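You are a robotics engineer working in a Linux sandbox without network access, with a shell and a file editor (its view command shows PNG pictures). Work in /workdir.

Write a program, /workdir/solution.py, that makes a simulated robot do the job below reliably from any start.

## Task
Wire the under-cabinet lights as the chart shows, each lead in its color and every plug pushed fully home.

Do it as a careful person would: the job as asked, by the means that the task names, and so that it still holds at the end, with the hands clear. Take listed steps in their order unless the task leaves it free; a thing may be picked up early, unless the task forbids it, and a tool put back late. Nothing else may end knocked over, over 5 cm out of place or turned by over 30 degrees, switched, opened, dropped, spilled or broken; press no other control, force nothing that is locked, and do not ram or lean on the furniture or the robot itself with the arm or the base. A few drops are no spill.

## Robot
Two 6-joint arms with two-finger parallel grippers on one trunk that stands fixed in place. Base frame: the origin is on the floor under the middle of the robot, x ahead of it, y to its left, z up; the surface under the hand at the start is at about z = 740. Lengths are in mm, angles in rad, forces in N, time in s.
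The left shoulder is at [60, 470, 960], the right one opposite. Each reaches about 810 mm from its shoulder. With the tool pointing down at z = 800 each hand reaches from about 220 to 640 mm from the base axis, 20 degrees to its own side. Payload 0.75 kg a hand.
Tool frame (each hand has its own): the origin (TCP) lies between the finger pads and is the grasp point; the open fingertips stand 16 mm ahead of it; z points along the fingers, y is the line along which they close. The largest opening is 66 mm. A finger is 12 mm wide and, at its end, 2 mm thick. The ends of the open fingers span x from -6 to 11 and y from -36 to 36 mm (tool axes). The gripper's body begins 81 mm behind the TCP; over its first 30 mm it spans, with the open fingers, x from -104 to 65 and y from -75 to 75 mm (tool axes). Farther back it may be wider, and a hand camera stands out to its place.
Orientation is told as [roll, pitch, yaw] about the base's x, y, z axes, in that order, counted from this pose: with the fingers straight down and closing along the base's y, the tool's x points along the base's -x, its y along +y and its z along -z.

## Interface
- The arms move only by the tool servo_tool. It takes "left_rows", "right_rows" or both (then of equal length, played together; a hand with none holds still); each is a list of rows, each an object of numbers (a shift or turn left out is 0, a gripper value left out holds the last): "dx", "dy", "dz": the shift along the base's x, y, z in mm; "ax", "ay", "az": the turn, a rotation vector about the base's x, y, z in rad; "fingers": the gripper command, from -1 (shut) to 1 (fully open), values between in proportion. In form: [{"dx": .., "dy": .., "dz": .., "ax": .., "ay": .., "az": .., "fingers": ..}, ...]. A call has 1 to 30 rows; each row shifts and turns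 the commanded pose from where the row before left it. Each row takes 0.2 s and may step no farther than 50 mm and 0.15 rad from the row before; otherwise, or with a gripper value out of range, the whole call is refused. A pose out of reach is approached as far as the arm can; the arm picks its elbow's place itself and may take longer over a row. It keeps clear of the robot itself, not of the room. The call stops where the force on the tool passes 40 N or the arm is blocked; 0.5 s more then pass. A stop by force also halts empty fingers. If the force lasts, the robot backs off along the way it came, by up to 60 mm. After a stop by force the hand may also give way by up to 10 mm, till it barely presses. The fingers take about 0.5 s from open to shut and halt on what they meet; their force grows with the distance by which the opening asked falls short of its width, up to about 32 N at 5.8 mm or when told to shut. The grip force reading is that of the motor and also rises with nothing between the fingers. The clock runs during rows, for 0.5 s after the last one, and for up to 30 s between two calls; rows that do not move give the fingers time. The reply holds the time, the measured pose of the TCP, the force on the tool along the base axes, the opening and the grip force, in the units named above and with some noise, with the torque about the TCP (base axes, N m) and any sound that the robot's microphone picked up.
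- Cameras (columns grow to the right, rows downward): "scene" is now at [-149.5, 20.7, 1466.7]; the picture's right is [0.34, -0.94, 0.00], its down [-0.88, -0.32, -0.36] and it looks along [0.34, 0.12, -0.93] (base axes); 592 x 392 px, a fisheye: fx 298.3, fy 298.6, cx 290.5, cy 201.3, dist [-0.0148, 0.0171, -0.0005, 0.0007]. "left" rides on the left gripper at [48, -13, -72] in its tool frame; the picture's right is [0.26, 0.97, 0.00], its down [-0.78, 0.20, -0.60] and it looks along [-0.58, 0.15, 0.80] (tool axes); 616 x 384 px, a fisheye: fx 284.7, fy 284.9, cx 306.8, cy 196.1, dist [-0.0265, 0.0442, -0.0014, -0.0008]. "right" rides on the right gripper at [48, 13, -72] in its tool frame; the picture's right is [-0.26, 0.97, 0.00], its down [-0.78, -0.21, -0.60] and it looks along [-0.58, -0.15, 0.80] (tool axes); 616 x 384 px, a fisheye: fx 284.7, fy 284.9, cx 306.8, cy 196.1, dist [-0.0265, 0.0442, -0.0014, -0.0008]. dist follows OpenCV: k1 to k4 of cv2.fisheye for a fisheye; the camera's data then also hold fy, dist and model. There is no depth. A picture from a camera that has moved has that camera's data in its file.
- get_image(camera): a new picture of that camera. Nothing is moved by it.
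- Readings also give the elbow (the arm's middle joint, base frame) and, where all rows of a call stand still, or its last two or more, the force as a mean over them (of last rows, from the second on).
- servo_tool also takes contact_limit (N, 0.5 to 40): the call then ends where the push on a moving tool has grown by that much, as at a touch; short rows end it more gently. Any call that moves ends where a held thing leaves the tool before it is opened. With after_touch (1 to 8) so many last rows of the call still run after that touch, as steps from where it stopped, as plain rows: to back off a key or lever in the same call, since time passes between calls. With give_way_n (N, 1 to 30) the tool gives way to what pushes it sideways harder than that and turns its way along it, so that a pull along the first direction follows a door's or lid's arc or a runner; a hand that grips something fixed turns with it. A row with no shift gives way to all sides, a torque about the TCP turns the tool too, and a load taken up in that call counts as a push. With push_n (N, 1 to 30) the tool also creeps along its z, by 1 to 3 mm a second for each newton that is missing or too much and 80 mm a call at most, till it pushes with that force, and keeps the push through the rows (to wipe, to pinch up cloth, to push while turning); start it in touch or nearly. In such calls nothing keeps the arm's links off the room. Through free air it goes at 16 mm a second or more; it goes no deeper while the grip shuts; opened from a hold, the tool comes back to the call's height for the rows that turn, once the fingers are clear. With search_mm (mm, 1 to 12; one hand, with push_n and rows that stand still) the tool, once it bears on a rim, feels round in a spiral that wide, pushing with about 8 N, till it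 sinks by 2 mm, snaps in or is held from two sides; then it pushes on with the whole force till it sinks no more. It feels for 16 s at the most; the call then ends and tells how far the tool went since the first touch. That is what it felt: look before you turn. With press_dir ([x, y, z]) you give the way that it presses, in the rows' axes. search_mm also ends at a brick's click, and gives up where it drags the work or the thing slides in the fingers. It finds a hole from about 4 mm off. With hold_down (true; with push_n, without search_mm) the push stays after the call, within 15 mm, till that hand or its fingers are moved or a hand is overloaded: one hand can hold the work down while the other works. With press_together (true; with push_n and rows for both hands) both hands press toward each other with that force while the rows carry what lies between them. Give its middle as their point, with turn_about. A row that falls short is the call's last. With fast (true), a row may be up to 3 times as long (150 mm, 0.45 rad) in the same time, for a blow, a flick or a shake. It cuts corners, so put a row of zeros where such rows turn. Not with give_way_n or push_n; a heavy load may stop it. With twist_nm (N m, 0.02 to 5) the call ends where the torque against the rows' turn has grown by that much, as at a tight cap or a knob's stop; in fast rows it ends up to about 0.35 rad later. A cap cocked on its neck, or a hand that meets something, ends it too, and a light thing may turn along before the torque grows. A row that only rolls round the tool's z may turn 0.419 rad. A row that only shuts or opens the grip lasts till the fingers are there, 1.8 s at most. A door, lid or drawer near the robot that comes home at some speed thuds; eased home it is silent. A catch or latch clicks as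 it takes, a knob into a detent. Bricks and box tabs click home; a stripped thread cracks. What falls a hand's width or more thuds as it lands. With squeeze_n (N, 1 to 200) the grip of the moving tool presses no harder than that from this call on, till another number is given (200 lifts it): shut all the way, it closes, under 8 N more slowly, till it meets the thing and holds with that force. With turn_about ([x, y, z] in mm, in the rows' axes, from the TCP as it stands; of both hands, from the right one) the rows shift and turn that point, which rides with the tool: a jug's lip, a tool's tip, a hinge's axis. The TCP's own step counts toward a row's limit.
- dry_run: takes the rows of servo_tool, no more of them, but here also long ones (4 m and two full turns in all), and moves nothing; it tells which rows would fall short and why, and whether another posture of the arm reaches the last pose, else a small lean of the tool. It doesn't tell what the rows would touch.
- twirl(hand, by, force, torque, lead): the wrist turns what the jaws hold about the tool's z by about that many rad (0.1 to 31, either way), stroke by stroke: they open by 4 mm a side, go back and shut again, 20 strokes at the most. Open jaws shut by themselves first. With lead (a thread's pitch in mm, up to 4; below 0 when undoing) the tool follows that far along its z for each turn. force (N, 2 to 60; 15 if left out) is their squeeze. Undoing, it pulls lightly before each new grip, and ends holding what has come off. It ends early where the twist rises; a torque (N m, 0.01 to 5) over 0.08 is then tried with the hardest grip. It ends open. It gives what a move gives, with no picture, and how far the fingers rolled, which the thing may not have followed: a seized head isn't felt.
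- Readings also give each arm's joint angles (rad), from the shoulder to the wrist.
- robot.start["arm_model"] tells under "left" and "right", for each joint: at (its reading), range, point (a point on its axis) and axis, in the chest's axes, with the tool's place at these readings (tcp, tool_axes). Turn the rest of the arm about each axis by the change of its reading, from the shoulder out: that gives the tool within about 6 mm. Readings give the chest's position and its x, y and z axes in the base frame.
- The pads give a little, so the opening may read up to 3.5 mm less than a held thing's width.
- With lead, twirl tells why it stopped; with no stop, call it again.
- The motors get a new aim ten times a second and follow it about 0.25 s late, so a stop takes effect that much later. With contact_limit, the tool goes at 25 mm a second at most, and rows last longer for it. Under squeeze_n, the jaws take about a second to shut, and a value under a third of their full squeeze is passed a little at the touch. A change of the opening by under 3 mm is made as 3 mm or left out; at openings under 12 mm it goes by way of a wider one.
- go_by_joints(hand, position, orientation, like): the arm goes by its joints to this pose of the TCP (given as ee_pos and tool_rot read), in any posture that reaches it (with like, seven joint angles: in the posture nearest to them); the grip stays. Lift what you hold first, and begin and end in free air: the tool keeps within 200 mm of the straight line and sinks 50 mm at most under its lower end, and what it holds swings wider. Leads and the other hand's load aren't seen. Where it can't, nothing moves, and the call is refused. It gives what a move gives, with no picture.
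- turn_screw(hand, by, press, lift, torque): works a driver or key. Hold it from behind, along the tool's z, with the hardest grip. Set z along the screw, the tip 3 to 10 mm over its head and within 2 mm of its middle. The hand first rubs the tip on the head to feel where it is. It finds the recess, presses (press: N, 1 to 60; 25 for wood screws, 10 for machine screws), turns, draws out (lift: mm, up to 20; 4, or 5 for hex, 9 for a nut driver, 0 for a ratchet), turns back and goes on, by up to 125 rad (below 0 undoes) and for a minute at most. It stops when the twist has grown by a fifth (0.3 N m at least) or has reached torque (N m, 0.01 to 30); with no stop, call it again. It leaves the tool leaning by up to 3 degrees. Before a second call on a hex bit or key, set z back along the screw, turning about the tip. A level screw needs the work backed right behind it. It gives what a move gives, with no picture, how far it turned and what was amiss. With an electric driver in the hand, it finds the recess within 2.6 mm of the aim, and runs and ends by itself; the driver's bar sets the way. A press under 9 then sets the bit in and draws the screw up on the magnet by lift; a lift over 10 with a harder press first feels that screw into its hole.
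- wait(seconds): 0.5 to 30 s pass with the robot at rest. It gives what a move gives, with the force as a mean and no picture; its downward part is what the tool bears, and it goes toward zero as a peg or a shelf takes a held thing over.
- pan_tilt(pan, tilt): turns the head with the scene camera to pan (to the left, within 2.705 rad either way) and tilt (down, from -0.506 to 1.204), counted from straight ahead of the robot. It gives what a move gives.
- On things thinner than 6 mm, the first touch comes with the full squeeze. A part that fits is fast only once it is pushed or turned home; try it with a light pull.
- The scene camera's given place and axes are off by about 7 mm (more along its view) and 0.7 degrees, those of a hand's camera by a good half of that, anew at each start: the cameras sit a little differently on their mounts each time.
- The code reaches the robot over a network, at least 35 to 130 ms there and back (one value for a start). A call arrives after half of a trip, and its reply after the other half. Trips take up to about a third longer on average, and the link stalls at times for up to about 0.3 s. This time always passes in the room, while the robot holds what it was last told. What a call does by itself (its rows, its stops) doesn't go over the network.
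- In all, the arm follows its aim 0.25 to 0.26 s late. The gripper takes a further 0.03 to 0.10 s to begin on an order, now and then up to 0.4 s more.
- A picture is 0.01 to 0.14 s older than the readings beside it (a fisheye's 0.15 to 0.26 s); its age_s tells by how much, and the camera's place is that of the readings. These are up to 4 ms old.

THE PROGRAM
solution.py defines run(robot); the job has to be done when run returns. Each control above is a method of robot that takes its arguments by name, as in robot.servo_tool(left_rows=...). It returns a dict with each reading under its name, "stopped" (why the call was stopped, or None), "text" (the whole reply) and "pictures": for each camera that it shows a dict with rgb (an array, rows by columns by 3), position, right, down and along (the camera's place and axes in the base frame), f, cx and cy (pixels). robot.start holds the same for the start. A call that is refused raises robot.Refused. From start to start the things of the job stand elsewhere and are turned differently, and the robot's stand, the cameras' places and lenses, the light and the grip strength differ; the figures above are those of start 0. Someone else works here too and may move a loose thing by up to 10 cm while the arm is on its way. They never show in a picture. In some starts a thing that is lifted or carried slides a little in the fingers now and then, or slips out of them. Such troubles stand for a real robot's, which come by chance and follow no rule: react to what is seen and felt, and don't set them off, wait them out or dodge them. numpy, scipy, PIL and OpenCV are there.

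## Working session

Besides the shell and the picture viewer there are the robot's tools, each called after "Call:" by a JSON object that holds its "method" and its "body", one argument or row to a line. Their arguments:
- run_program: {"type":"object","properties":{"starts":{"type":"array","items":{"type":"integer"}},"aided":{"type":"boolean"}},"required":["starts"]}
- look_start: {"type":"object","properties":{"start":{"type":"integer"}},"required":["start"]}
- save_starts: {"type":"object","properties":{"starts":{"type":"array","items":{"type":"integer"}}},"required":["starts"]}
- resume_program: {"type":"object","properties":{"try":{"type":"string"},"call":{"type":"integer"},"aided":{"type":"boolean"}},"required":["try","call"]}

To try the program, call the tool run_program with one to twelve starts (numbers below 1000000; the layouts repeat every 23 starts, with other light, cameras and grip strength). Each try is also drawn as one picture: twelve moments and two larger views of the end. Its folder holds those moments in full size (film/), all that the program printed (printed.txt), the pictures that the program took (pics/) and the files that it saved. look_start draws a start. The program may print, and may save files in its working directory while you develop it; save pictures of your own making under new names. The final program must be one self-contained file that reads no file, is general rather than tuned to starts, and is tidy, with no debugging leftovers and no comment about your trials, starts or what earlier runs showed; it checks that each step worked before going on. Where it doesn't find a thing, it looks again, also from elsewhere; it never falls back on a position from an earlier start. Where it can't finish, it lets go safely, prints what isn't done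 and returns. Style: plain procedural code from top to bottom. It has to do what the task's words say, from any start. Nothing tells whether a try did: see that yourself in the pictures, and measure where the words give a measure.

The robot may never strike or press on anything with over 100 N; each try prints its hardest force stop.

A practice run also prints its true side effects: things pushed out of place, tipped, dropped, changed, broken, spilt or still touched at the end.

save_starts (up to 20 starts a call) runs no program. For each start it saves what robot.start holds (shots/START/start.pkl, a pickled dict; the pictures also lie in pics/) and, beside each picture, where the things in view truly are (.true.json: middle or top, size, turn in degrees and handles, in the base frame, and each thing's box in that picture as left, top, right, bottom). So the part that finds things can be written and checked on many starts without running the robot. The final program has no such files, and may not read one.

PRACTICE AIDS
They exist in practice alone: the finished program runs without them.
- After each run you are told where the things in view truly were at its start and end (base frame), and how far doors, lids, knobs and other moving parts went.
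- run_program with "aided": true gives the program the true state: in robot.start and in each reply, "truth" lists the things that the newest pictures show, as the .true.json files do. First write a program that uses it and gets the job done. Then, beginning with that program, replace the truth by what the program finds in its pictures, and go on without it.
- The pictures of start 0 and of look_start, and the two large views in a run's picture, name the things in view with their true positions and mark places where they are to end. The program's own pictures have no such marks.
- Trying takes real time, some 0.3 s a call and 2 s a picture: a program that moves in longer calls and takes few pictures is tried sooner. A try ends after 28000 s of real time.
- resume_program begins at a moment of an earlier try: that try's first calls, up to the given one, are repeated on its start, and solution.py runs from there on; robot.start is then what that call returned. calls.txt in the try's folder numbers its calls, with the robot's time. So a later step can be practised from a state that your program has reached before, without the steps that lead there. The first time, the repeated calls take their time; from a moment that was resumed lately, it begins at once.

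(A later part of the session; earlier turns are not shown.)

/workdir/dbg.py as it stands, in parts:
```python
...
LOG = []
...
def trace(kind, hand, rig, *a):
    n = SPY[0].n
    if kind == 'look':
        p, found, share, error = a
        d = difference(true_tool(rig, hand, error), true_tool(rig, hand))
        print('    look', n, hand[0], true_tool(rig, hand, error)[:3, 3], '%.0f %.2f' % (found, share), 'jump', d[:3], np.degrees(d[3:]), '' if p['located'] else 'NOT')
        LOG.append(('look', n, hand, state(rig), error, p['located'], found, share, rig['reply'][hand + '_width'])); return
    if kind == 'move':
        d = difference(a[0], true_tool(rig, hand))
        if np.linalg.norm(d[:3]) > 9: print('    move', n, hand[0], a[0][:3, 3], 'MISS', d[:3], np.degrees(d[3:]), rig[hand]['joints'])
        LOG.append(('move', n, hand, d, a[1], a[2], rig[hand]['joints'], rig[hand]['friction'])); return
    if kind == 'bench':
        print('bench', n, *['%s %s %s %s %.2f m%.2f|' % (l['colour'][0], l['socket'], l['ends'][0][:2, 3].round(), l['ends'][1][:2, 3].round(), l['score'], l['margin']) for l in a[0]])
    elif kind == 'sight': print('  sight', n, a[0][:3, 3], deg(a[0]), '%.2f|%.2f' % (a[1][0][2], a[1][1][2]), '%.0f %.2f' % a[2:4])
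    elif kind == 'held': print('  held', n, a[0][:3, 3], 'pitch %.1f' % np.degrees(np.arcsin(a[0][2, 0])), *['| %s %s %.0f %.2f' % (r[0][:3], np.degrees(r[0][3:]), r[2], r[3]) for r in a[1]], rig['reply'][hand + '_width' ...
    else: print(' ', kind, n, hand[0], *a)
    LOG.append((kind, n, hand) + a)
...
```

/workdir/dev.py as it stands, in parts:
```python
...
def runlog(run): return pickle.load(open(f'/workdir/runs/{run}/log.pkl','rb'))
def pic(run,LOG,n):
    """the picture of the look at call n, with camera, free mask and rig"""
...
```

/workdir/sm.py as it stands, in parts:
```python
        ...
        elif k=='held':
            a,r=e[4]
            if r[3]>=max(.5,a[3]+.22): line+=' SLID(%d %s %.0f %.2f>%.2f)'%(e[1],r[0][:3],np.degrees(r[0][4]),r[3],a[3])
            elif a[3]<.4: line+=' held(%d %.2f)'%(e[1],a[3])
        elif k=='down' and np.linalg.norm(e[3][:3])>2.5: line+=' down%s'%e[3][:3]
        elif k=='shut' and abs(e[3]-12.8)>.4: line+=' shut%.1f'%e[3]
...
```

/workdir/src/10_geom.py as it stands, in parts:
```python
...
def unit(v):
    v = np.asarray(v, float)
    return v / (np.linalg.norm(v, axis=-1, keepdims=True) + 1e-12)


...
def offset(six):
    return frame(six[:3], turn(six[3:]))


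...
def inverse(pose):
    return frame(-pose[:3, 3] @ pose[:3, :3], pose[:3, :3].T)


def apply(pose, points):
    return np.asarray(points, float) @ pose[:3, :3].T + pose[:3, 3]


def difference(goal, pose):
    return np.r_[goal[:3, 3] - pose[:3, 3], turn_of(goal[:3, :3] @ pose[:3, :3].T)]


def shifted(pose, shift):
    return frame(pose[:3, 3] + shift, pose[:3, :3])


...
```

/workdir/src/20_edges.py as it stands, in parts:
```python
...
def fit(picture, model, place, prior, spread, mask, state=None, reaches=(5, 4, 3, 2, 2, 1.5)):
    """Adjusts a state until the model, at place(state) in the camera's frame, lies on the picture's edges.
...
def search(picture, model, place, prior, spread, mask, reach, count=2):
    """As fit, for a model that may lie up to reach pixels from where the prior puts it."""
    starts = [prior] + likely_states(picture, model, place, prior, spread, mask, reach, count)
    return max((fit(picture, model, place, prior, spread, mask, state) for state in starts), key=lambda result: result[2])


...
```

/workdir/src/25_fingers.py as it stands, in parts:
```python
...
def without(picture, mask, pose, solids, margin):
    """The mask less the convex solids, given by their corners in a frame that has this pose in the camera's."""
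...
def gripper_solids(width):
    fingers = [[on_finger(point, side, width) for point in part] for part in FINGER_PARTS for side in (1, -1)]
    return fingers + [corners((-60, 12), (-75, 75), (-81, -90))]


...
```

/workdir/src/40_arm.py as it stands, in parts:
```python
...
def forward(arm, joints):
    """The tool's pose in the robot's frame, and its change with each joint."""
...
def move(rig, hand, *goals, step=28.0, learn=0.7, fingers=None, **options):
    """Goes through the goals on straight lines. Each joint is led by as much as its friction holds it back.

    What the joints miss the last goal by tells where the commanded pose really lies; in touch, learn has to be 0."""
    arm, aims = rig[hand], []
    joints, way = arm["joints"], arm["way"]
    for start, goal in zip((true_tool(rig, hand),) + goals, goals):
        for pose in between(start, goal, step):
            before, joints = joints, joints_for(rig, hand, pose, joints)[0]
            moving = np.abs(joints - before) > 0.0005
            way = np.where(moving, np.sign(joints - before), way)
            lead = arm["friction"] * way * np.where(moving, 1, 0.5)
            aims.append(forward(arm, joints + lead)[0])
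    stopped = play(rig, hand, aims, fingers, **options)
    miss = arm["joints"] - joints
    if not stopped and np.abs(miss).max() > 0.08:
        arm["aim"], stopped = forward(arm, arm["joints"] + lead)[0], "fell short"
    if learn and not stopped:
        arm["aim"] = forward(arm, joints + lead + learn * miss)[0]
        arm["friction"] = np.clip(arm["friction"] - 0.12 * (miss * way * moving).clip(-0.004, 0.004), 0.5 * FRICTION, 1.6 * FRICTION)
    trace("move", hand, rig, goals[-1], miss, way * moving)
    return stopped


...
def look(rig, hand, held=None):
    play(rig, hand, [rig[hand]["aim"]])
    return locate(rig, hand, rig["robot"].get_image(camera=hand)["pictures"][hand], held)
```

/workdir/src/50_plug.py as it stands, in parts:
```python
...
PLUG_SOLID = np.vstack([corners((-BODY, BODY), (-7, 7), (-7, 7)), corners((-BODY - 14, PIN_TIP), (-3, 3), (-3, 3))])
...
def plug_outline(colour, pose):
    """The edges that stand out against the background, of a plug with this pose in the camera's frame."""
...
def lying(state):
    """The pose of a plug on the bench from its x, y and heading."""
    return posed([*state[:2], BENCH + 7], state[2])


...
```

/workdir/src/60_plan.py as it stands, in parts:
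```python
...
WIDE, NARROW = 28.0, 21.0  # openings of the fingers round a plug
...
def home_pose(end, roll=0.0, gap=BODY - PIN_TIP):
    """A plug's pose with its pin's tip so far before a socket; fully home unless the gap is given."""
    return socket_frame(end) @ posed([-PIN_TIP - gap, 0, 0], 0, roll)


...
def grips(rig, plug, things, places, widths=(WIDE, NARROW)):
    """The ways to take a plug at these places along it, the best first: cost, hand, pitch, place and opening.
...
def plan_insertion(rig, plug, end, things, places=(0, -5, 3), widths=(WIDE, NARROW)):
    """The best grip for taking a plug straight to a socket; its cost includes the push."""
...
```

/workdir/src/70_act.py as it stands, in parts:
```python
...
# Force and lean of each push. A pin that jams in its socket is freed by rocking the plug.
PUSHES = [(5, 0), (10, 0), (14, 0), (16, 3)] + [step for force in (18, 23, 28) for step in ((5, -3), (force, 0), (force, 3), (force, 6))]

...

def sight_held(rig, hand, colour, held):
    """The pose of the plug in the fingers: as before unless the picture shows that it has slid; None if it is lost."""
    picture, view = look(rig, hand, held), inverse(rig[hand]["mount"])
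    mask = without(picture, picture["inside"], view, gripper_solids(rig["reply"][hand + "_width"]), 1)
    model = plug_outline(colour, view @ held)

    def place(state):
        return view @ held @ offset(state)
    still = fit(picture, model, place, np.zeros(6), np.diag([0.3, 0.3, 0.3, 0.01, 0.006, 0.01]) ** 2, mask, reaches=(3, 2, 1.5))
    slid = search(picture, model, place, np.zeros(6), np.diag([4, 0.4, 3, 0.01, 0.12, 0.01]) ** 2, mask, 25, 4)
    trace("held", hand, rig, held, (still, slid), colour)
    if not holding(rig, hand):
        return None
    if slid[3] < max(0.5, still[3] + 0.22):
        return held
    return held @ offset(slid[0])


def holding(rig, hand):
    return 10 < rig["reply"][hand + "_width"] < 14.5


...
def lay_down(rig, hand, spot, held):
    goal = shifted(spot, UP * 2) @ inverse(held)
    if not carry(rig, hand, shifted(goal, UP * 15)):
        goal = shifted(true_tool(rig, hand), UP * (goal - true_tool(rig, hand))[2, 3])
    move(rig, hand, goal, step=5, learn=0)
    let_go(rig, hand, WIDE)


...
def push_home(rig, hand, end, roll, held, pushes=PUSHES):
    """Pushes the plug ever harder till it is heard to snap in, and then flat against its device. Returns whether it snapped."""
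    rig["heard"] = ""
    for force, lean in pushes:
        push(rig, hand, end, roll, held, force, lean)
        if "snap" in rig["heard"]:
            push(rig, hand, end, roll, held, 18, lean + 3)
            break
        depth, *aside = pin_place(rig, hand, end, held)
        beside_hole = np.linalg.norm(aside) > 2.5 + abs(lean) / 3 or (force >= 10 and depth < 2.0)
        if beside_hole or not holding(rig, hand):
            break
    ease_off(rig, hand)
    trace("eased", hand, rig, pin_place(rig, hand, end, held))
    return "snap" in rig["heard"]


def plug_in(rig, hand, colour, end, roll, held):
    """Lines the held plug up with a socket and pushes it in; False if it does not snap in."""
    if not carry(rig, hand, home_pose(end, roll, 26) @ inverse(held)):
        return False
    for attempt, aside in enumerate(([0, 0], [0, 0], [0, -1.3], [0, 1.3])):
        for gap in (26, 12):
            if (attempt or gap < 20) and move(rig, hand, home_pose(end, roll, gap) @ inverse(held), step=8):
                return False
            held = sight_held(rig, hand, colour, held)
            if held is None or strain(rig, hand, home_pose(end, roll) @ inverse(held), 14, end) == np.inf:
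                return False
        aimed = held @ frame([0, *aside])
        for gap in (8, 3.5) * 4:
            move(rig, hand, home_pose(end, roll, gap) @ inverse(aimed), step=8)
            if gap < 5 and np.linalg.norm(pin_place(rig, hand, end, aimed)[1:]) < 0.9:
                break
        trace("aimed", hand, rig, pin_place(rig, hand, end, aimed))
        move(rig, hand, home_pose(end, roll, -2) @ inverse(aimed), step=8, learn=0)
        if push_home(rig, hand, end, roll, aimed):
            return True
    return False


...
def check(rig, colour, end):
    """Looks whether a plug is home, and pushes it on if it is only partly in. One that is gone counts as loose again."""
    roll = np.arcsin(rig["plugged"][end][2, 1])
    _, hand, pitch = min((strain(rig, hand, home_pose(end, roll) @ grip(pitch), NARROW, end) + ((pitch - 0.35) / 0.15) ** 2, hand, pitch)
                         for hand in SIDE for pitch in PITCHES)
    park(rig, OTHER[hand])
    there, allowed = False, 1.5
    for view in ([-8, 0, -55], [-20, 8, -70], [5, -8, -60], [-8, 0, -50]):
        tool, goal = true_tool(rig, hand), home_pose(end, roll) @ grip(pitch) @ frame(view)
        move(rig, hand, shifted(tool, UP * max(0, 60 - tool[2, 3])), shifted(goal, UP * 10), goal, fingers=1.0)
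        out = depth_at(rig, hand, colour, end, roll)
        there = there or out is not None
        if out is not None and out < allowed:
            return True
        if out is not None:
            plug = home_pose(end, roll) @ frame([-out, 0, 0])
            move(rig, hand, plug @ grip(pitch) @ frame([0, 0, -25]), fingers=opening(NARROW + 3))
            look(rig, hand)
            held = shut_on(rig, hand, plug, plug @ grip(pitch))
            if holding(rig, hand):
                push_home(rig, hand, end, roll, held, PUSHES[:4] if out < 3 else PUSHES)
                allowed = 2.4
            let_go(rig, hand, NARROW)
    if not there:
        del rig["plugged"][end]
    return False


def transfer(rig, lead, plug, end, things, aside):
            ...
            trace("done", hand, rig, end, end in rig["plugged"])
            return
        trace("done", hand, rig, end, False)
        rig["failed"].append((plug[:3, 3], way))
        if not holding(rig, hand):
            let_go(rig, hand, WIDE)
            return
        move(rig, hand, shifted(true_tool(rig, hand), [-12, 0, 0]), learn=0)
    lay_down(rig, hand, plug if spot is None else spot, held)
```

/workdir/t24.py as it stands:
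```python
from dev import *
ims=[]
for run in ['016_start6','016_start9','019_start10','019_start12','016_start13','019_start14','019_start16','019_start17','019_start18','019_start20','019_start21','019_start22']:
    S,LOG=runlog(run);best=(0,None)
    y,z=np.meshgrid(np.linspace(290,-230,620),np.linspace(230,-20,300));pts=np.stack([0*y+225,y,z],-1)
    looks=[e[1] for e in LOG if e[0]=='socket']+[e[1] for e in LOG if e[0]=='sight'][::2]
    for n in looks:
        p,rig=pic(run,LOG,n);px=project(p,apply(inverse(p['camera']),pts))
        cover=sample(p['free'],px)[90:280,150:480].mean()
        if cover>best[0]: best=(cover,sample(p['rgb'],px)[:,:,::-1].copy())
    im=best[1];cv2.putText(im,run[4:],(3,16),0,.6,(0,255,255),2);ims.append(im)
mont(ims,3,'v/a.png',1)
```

View /workdir/v/a.png

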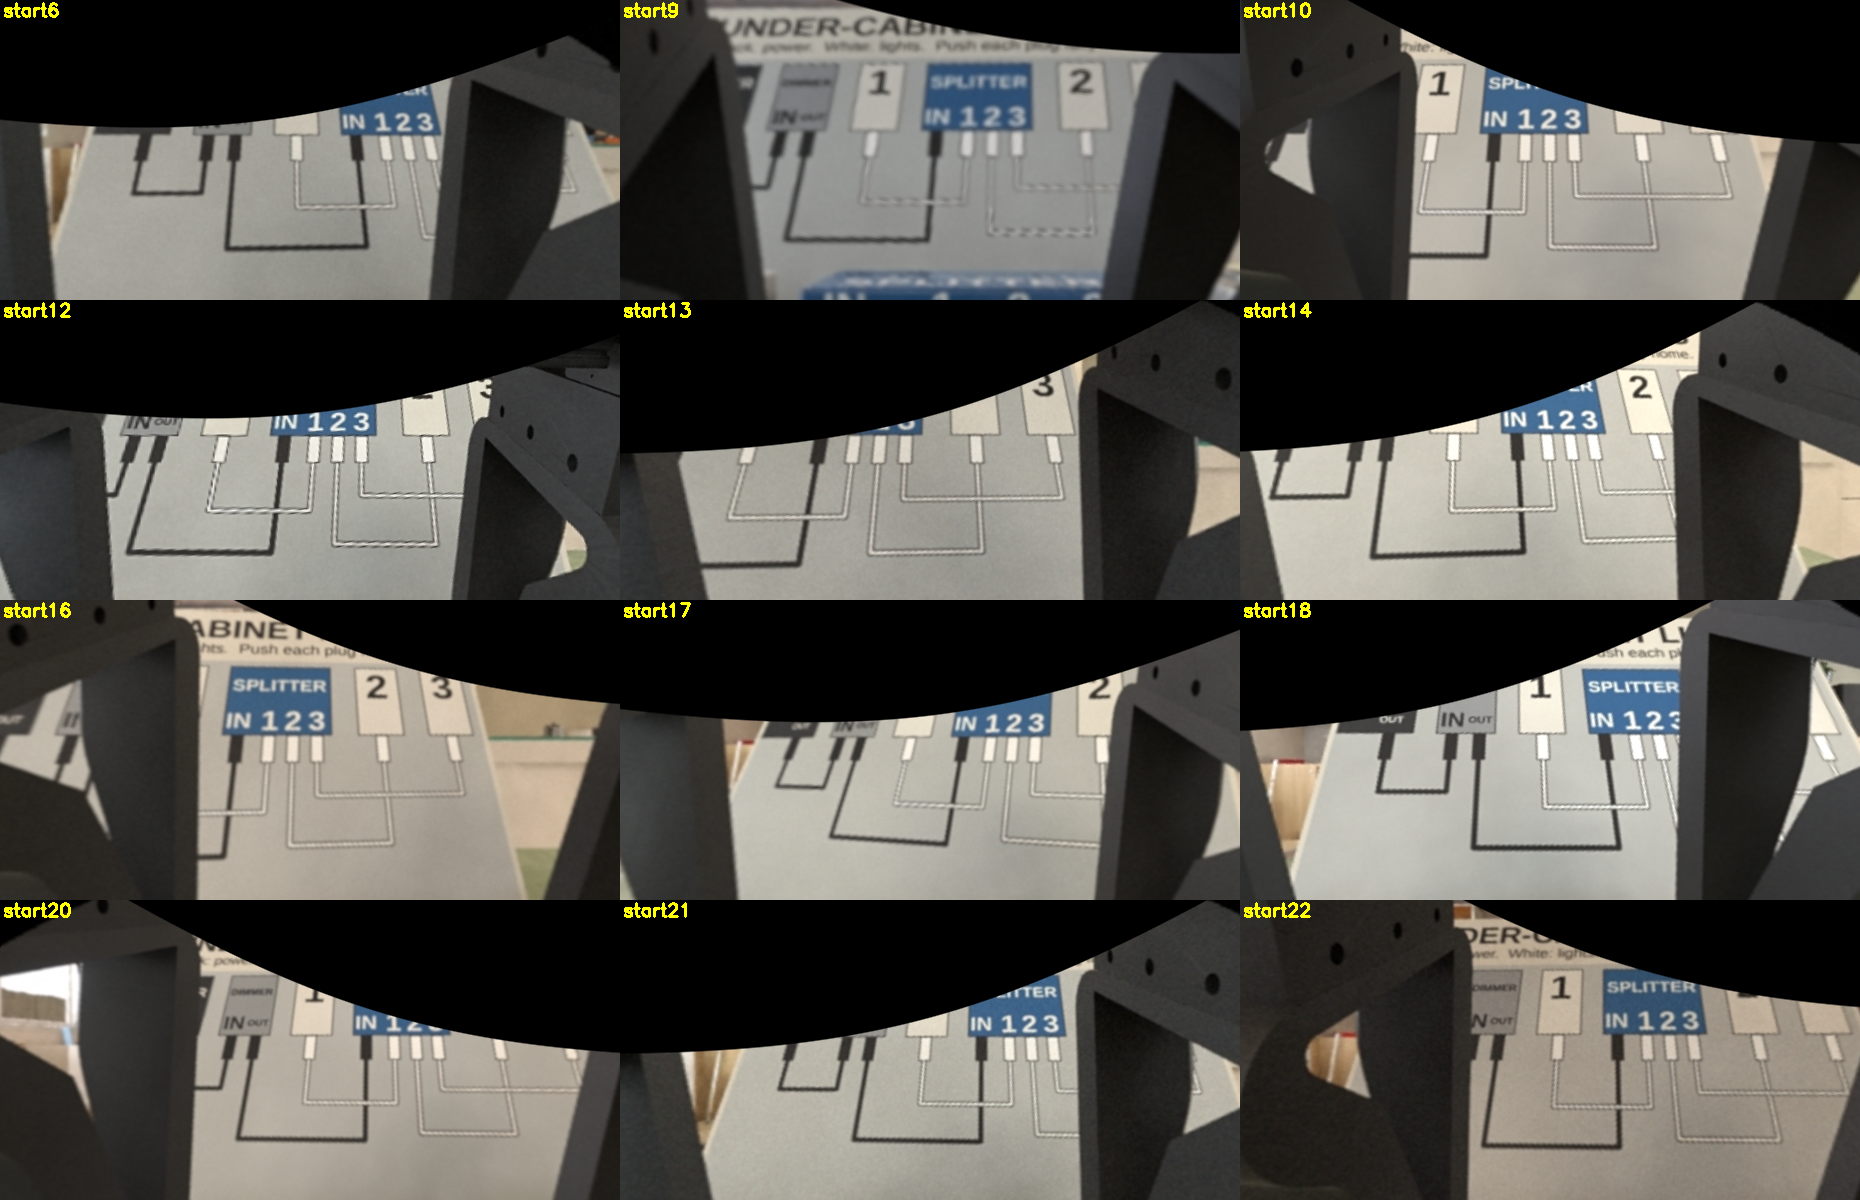

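```bash
cd /workdir && python3 - <<'E'
def sub(f,a,b):
    s=open(f).read(); assert s.count(a)==1,(f,a,s.count(a)); open(f,'w').write(s.replace(a,b))
f='src/40_arm.py'
sub(f,'''    miss = arm["joints"] - joints
    if not stopped and np.abs(miss).max() > 0.08:
''','''    miss, short = arm["joints"] - joints, difference(forward(arm, joints)[0], forward(arm, arm["joints"])[0])
    if not stopped and np.linalg.norm(short[:3]) + 200 * np.linalg.norm(short[3:]) > 55:
''')
f='src/70_act.py'
s=open(f).read()
a=s.index('def sight_held');b=s.index('def holding')
s=s[:a]+'''def sight_held(rig, hand, colour, held):
    """The pose of the plug in the fingers, corrected where it has slid a little; None if it has slid far or is lost."""
    picture, view = look(rig, hand, held), inverse(rig[hand]["mount"])
    mask = without(picture, picture["inside"], view, gripper_solids(rig["reply"][hand + "_width"]), 1)
    model, across = plug_outline(colour, view @ held), unit(np.cross(inverse(view @ held)[:3, 3], [0, 1, 0]))

    # Only a slide across the line of sight can be measured.
    def place(state):
        return view @ held @ offset(np.r_[across * state[0] + [0, state[1], 0], 0, state[2], 0])
    still = fit(picture, model, place, np.zeros(3), np.diag([0.3, 0.3, 0.006]) ** 2, mask, reaches=(3, 2, 1.5))[3]
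    state, _, _, slid = search(picture, model, place, np.zeros(3), np.diag([4, 0.4, 0.05]) ** 2, mask, 25, 4)
    trace("held", hand, rig, held, (still, slid, state), colour)
    if not holding(rig, hand):
        return None
    if slid < max(0.5, still + 0.22):
        return held if still > 0.2 else None
    return inverse(view) @ place(state) if abs(state[0]) < 3 else None


'''+s[b:]
open(f,'w').write(s)
sub(f,'''[(5, 0), (10, 0), (14, 0), (16, 3)] + [step for force in (18, 23, 28) for step in ((5, -3), (force, 0), (force, 3), (force, 6))]''',
'''[(5, 0), (10, 0), (14, 0), (17, 2)] + [step for force in (18, 23, 28) for step in ((5, -3), (force, 0), (force, 2), (force, 5))]''')
sub(f,'18, lean + 3)','18, max(3, lean + 1))')
sub(f,'''            move(rig, hand, home_pose(end, roll, gap) @ inverse(aimed), step=8)
            if gap < 5''','''            if move(rig, hand, home_pose(end, roll, gap) @ inverse(aimed), step=8):
                return False
            if gap < 5''')
sub(f,'''    lay_down(rig, hand, plug if spot is None else spot, held)''','''        spot = shifted(plug, [min(0, -70 - plug[0, 3]), 0, 0])
    lay_down(rig, hand, spot, held)''')
sub(f,'there, allowed = False, 1.5','there, allowed = False, 1.3')
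sub('dbg.py',"""*['| %s %s %.0f %.2f' % (r[0][:3], np.degrees(r[0][3:]), r[2], r[3]) for r in a[1]], rig""","""'%.2f %.2f' % a[1][:2], a[1][2] * [1, 1, 57.3], rig""")
s=open('sm.py').read();a=s.index("            a,r=e[4]");b=s.index("        elif k=='down'")
open('sm.py','w').write(s[:a]+'''            if len(e[4])<3: continue
            a,r,st=e[4]
            if r>=max(.5,a+.22): line+=' SLID(%d %.1f %.0f %.2f>%.2f)'%(e[1],st[0],np.degrees(st[2]),r,a)
            elif a<.35: line+=' held(%d %.2f)'%(e[1],a)
'''+s[b:])
E
./build.sh; cat > t25.py <<'E'
from dev import *
import dev,sys
R=[];dev.trace=lambda k,h,r,*a: R.append(a)
for run in sorted(sum([glob.glob(f'runs/{a}*') for a in sys.argv[1:]],[])):
    run=run[5:];S,LOG=runlog(run);line='';first=None
    for e in LOG:
        if e[0]=='shut': first=None
        if e[0]=='held':
            first=e[3] if first is None else first
            p,rig=pic(run,LOG,e[1]);dev.look=lambda *a:p;rig['reply']={e[2]+'_width':p['width']}
            r=sight_held(rig,e[2],e[5],first);a,b,st=R[-1][1]
            if r is not first or a<.3: line+=' %d%s(%.2f %.2f %.1f %.0f)%s'%(e[1],e[5][0],a,b,st[0],st[2]*57.3,'NONE' if r is None else '')
            if r is not None: first=r
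    print(run,line,flush=True)
E
(python3 t25.py 019 > o1.txt & python3 t25.py 016 015 > o2.txt; wait); cat o1.txt o2.txt | cut -c1-400
```

```text
1304 solution.py
019_start10  285w(0.77 1.00 0.5 2) 544b(0.21 0.46 -3.1 -5)
019_start12  210w(0.67 0.97 -0.6 5) 417b(0.02 0.43 -8.6 -3)NONE 420b(0.07 0.22 6.4 2)NONE 423b(0.10 0.24 6.4 1)NONE 431b(0.09 0.25 6.4 2)NONE 434b(0.04 0.23 6.3 2)NONE 449b(0.03 0.21 6.5 1)NONE 452b(0.02 0.22 6.4 2)NONE
019_start14 
019_start15  354w(0.66 0.94 1.2 -2) 400b(0.58 0.82 1.3 -2)
019_start16  448w(0.00 0.67 -8.9 0)NONE 451w(0.09 0.76 -8.9 0)NONE 454w(0.09 0.75 -9.0 0)NONE 468w(0.09 0.71 -9.3 1)NONE 471w(0.09 0.70 -9.3 1)NONE 485w(0.00 0.73 -9.6 1)NONE 488w(0.00 0.71 -9.7 1)NONE 502w(0.00 0.71 -10.9 0)NONE 505w(0.00 0.76 -11.0 1)NONE
019_start17  273w(0.69 1.00 -0.6 3)
019_start18 
019_start19  528b(0.62 0.85 0.9 1)
019_start20  153b(0.37 0.60 -1.7 -4) 219b(0.29 0.34 0.1 3) 225b(0.30 0.34 -0.8 -0) 486b(0.21 0.60 -2.2 -4)
019_start21  312w(0.69 0.93 -0.9 -1)
019_start22 
019_start5  144w(0.67 0.91 1.7 0) 384b(0.37 0.60 -0.6 1)
015_start0 
015_start1  404b(0.41 0.63 1.2 4)
015_start2 
015_start3 
016_start10 
016_start11  91w(0.67 0.98 0.0 -4) 236w(0.59 0.86 -0.9 -1) 389b(0.52 0.79 0.8 -3) 432b(0.25 0.50 2.4 0)NONE
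016_start12  42w(0.53 0.87 0.7 -3)
016_start13  93w(0.11 0.46 -7.0 3)NONE 96w(0.11 0.67 -6.9 3)NONE 99w(0.12 0.67 -6.8 3)NONE 204w(0.08 0.17 -2.2 0)NONE 207w(0.00 0.41 -9.6 -0)NONE 210w(0.00 0.19 -7.2 -0)NONE 221w(0.05 0.62 -9.4 -1)NONE 224w(0.05 0.72 -9.4 -1)NONE
016_start4  599w(0.18 0.89 -2.5 1)
016_start5  292w(0.56 0.88 1.0 0) 722b(0.07 0.60 -6.6 3)NONE 725b(0.18 0.73 -6.7 4)NONE 728b(0.21 0.61 -6.5 2)NONE 743b(0.17 0.64 -6.5 2)NONE 746b(0.19 0.59 -6.4 1)NONE 761b(0.17 0.66 -6.4 1)NONE 764b(0.19 0.64 -6.3 0)NONE 779b(0.17 0.68 -6.4 1)NONE 782b(0.21 0.57 -6.4 0)NONE
016_start6 
016_start7 
016_start8 
016_start9  88b(0.33 0.70 0.9 3) 199w(0.57 0.83 -1.0 -1)
```

```bash
cd /workdir && sed -i 's/return held if still > 0.2 else None/return held if still > 0.15 else None/' src/70_act.py && cat > t26.py <<'E'
from dev import *
import sys
for run in sys.argv[1:]:
    S,LOG=runlog(run);rig=[e for e in LOG if e[0]=='look'][20][3];rig['failed']=[];rig['plugged']={}
    things=np.array([[-900,0,0,1.]])
    print(run,rig['base'][:2,3])
    for end,ys in ((('driver','OUT'),(420,330)),(('splitter','IN'),(150,)),(('splitter','2'),(-40,)),(('light 3','3'),(-280,))):
        for y in ys:
            for x in (-22,-35,-130,-245):
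                s=''
                for h in range(-180,180,30):
                    plug=lying([x,y,np.radians(h)])
                    if apply(plug,PLUG_SOLID)[:,0].max()>0: s+='  - ';continue
                    c=plan_insertion(rig,plug,end,things,[0],[WIDE,NARROW])[0]
                    if c<9: s+=' %2d '%c;continue
                    g=grips(rig,plug,things,(0,9,-10,-20,-30,-40))
                    s+=' r%-2d'%min(g[0][0],99) if g else '  X '
                print(end[0][:3],'%4d %4d'%(y,x),s,flush=True)
E
(python3 t26.py 019_start15 > o1.txt & python3 t26.py 019_start18 > o2.txt; wait); cat o1.txt o2.txt
```

```text
019_start15 [-538.58  -85.08]
dri  420  -22   -   -   X  r5   7   0   -   0  r2   X   X   - 
dri  420  -35   X  r3  r11  2   0   0   0   0   0   7   X  r3 
dri  420 -130   X   0   0   0   0   0   0   0   0   0   0   0 
dri  420 -245   X   0   0   0  r3   X   X   X   X   0   0   0 
dri  330  -22   -   -   X   X  r2   0   -   0  r2   X   X   - 
dri  330  -35   X  r3   X   7   0   0   0   0   0   7   X  r3 
dri  330 -130   X   0   0   0   0   0   0   0   0   0   0   0 
dri  330 -245   X   0   0   0   X   X   X   X   0   0   0   0 
spl  150  -22   -   -   X   X   8   0   -   0   8   X   X   - 
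spl  150  -35   X  r3   X   7   0   0   0   0   0   7   X   X 
spl  150 -130   0   0   0   0   0   0   0   0   0   0   0   X 
spl  150 -245   0   0   0   0   0   1   0   0   0   0   0   X 
spl  -40  -22   -   -   X   X   8   0   -   5  r3   X   X   - 
spl  -40  -35   X   X   X   8   0   0   0   5   4   X   X   X 
spl  -40 -130   2   0   0   0   0   0   0   0   1   3   5   X 
spl  -40 -245   0   0   0   0   0   0   0   0   0   0   3   4 
lig -280  -22   -   -   X   X   8   0   -   0   8  r8   X   - 
lig -280  -35   X   X   X   7   0   0   0   0   0   6   X  r3 
lig -280 -130   0   X   0   0   0   0   0   0   0   0   0   0 
lig -280 -245   0   X   X   0   0   0   0   0   1   0   0   0 
019_start18 [-505.92   70.42]
dri  420  -22   -   -   X  r5   7   0   -   0   8   X   X   - 
dri  420  -35   2  r3  r11  2   0   0   0   0   0   7   X  r3 
dri  420 -130   0   0   0   0   0   2   1   0   0   0   0   X 
dri  420 -245   0   0   2   X   X   X   X   X   0   0   0   X 
dri  330  -22   -   -   X   X   8   0   -   0   8   X   X   - 
dri  330  -35   2  r3   X   7   0   0   0   0   0   7   X   X 
dri  330 -130   0   0   0   0   0   1   0   0   0   0   0   X 
dri  330 -245   0   0   0   1   3   3   0   0   0   0   X   X 
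spl  150  -22   -   -   X   X   8   1   -   1   8   X   X   - 
spl  150  -35   X  r3   X   8   1   1   1   1   1  r8   X   X 
spl  150 -130   1   1   1   1   1   1   1   0   0   0   1   X 
spl  150 -245   1   1   1   1   1   1   0   0   0   0   0   0 
spl  -40  -22   -   -   X   X   8   0   -   0   8   X   X   - 
spl  -40  -35   X   X   X   7   0   0   0   0   0   7   X   X 
spl  -40 -130   0   X   X   0   0   0   0   0   0   0   0   0 
spl  -40 -245   0   X   5   0   0   0   0   0   0   0   0   0 
lig -280  -22   -   -   X   X   8   0   -   0   8  r8   X   - 
lig -280  -35   X   X   X   7   0   0   0   0   0   6   X  r3 
lig -280 -130   0   X   0   0   0   0   1   1   0   0   0   0 
lig -280 -245   0   X   0   0   0   X   X   X   X   X   2   0 
```

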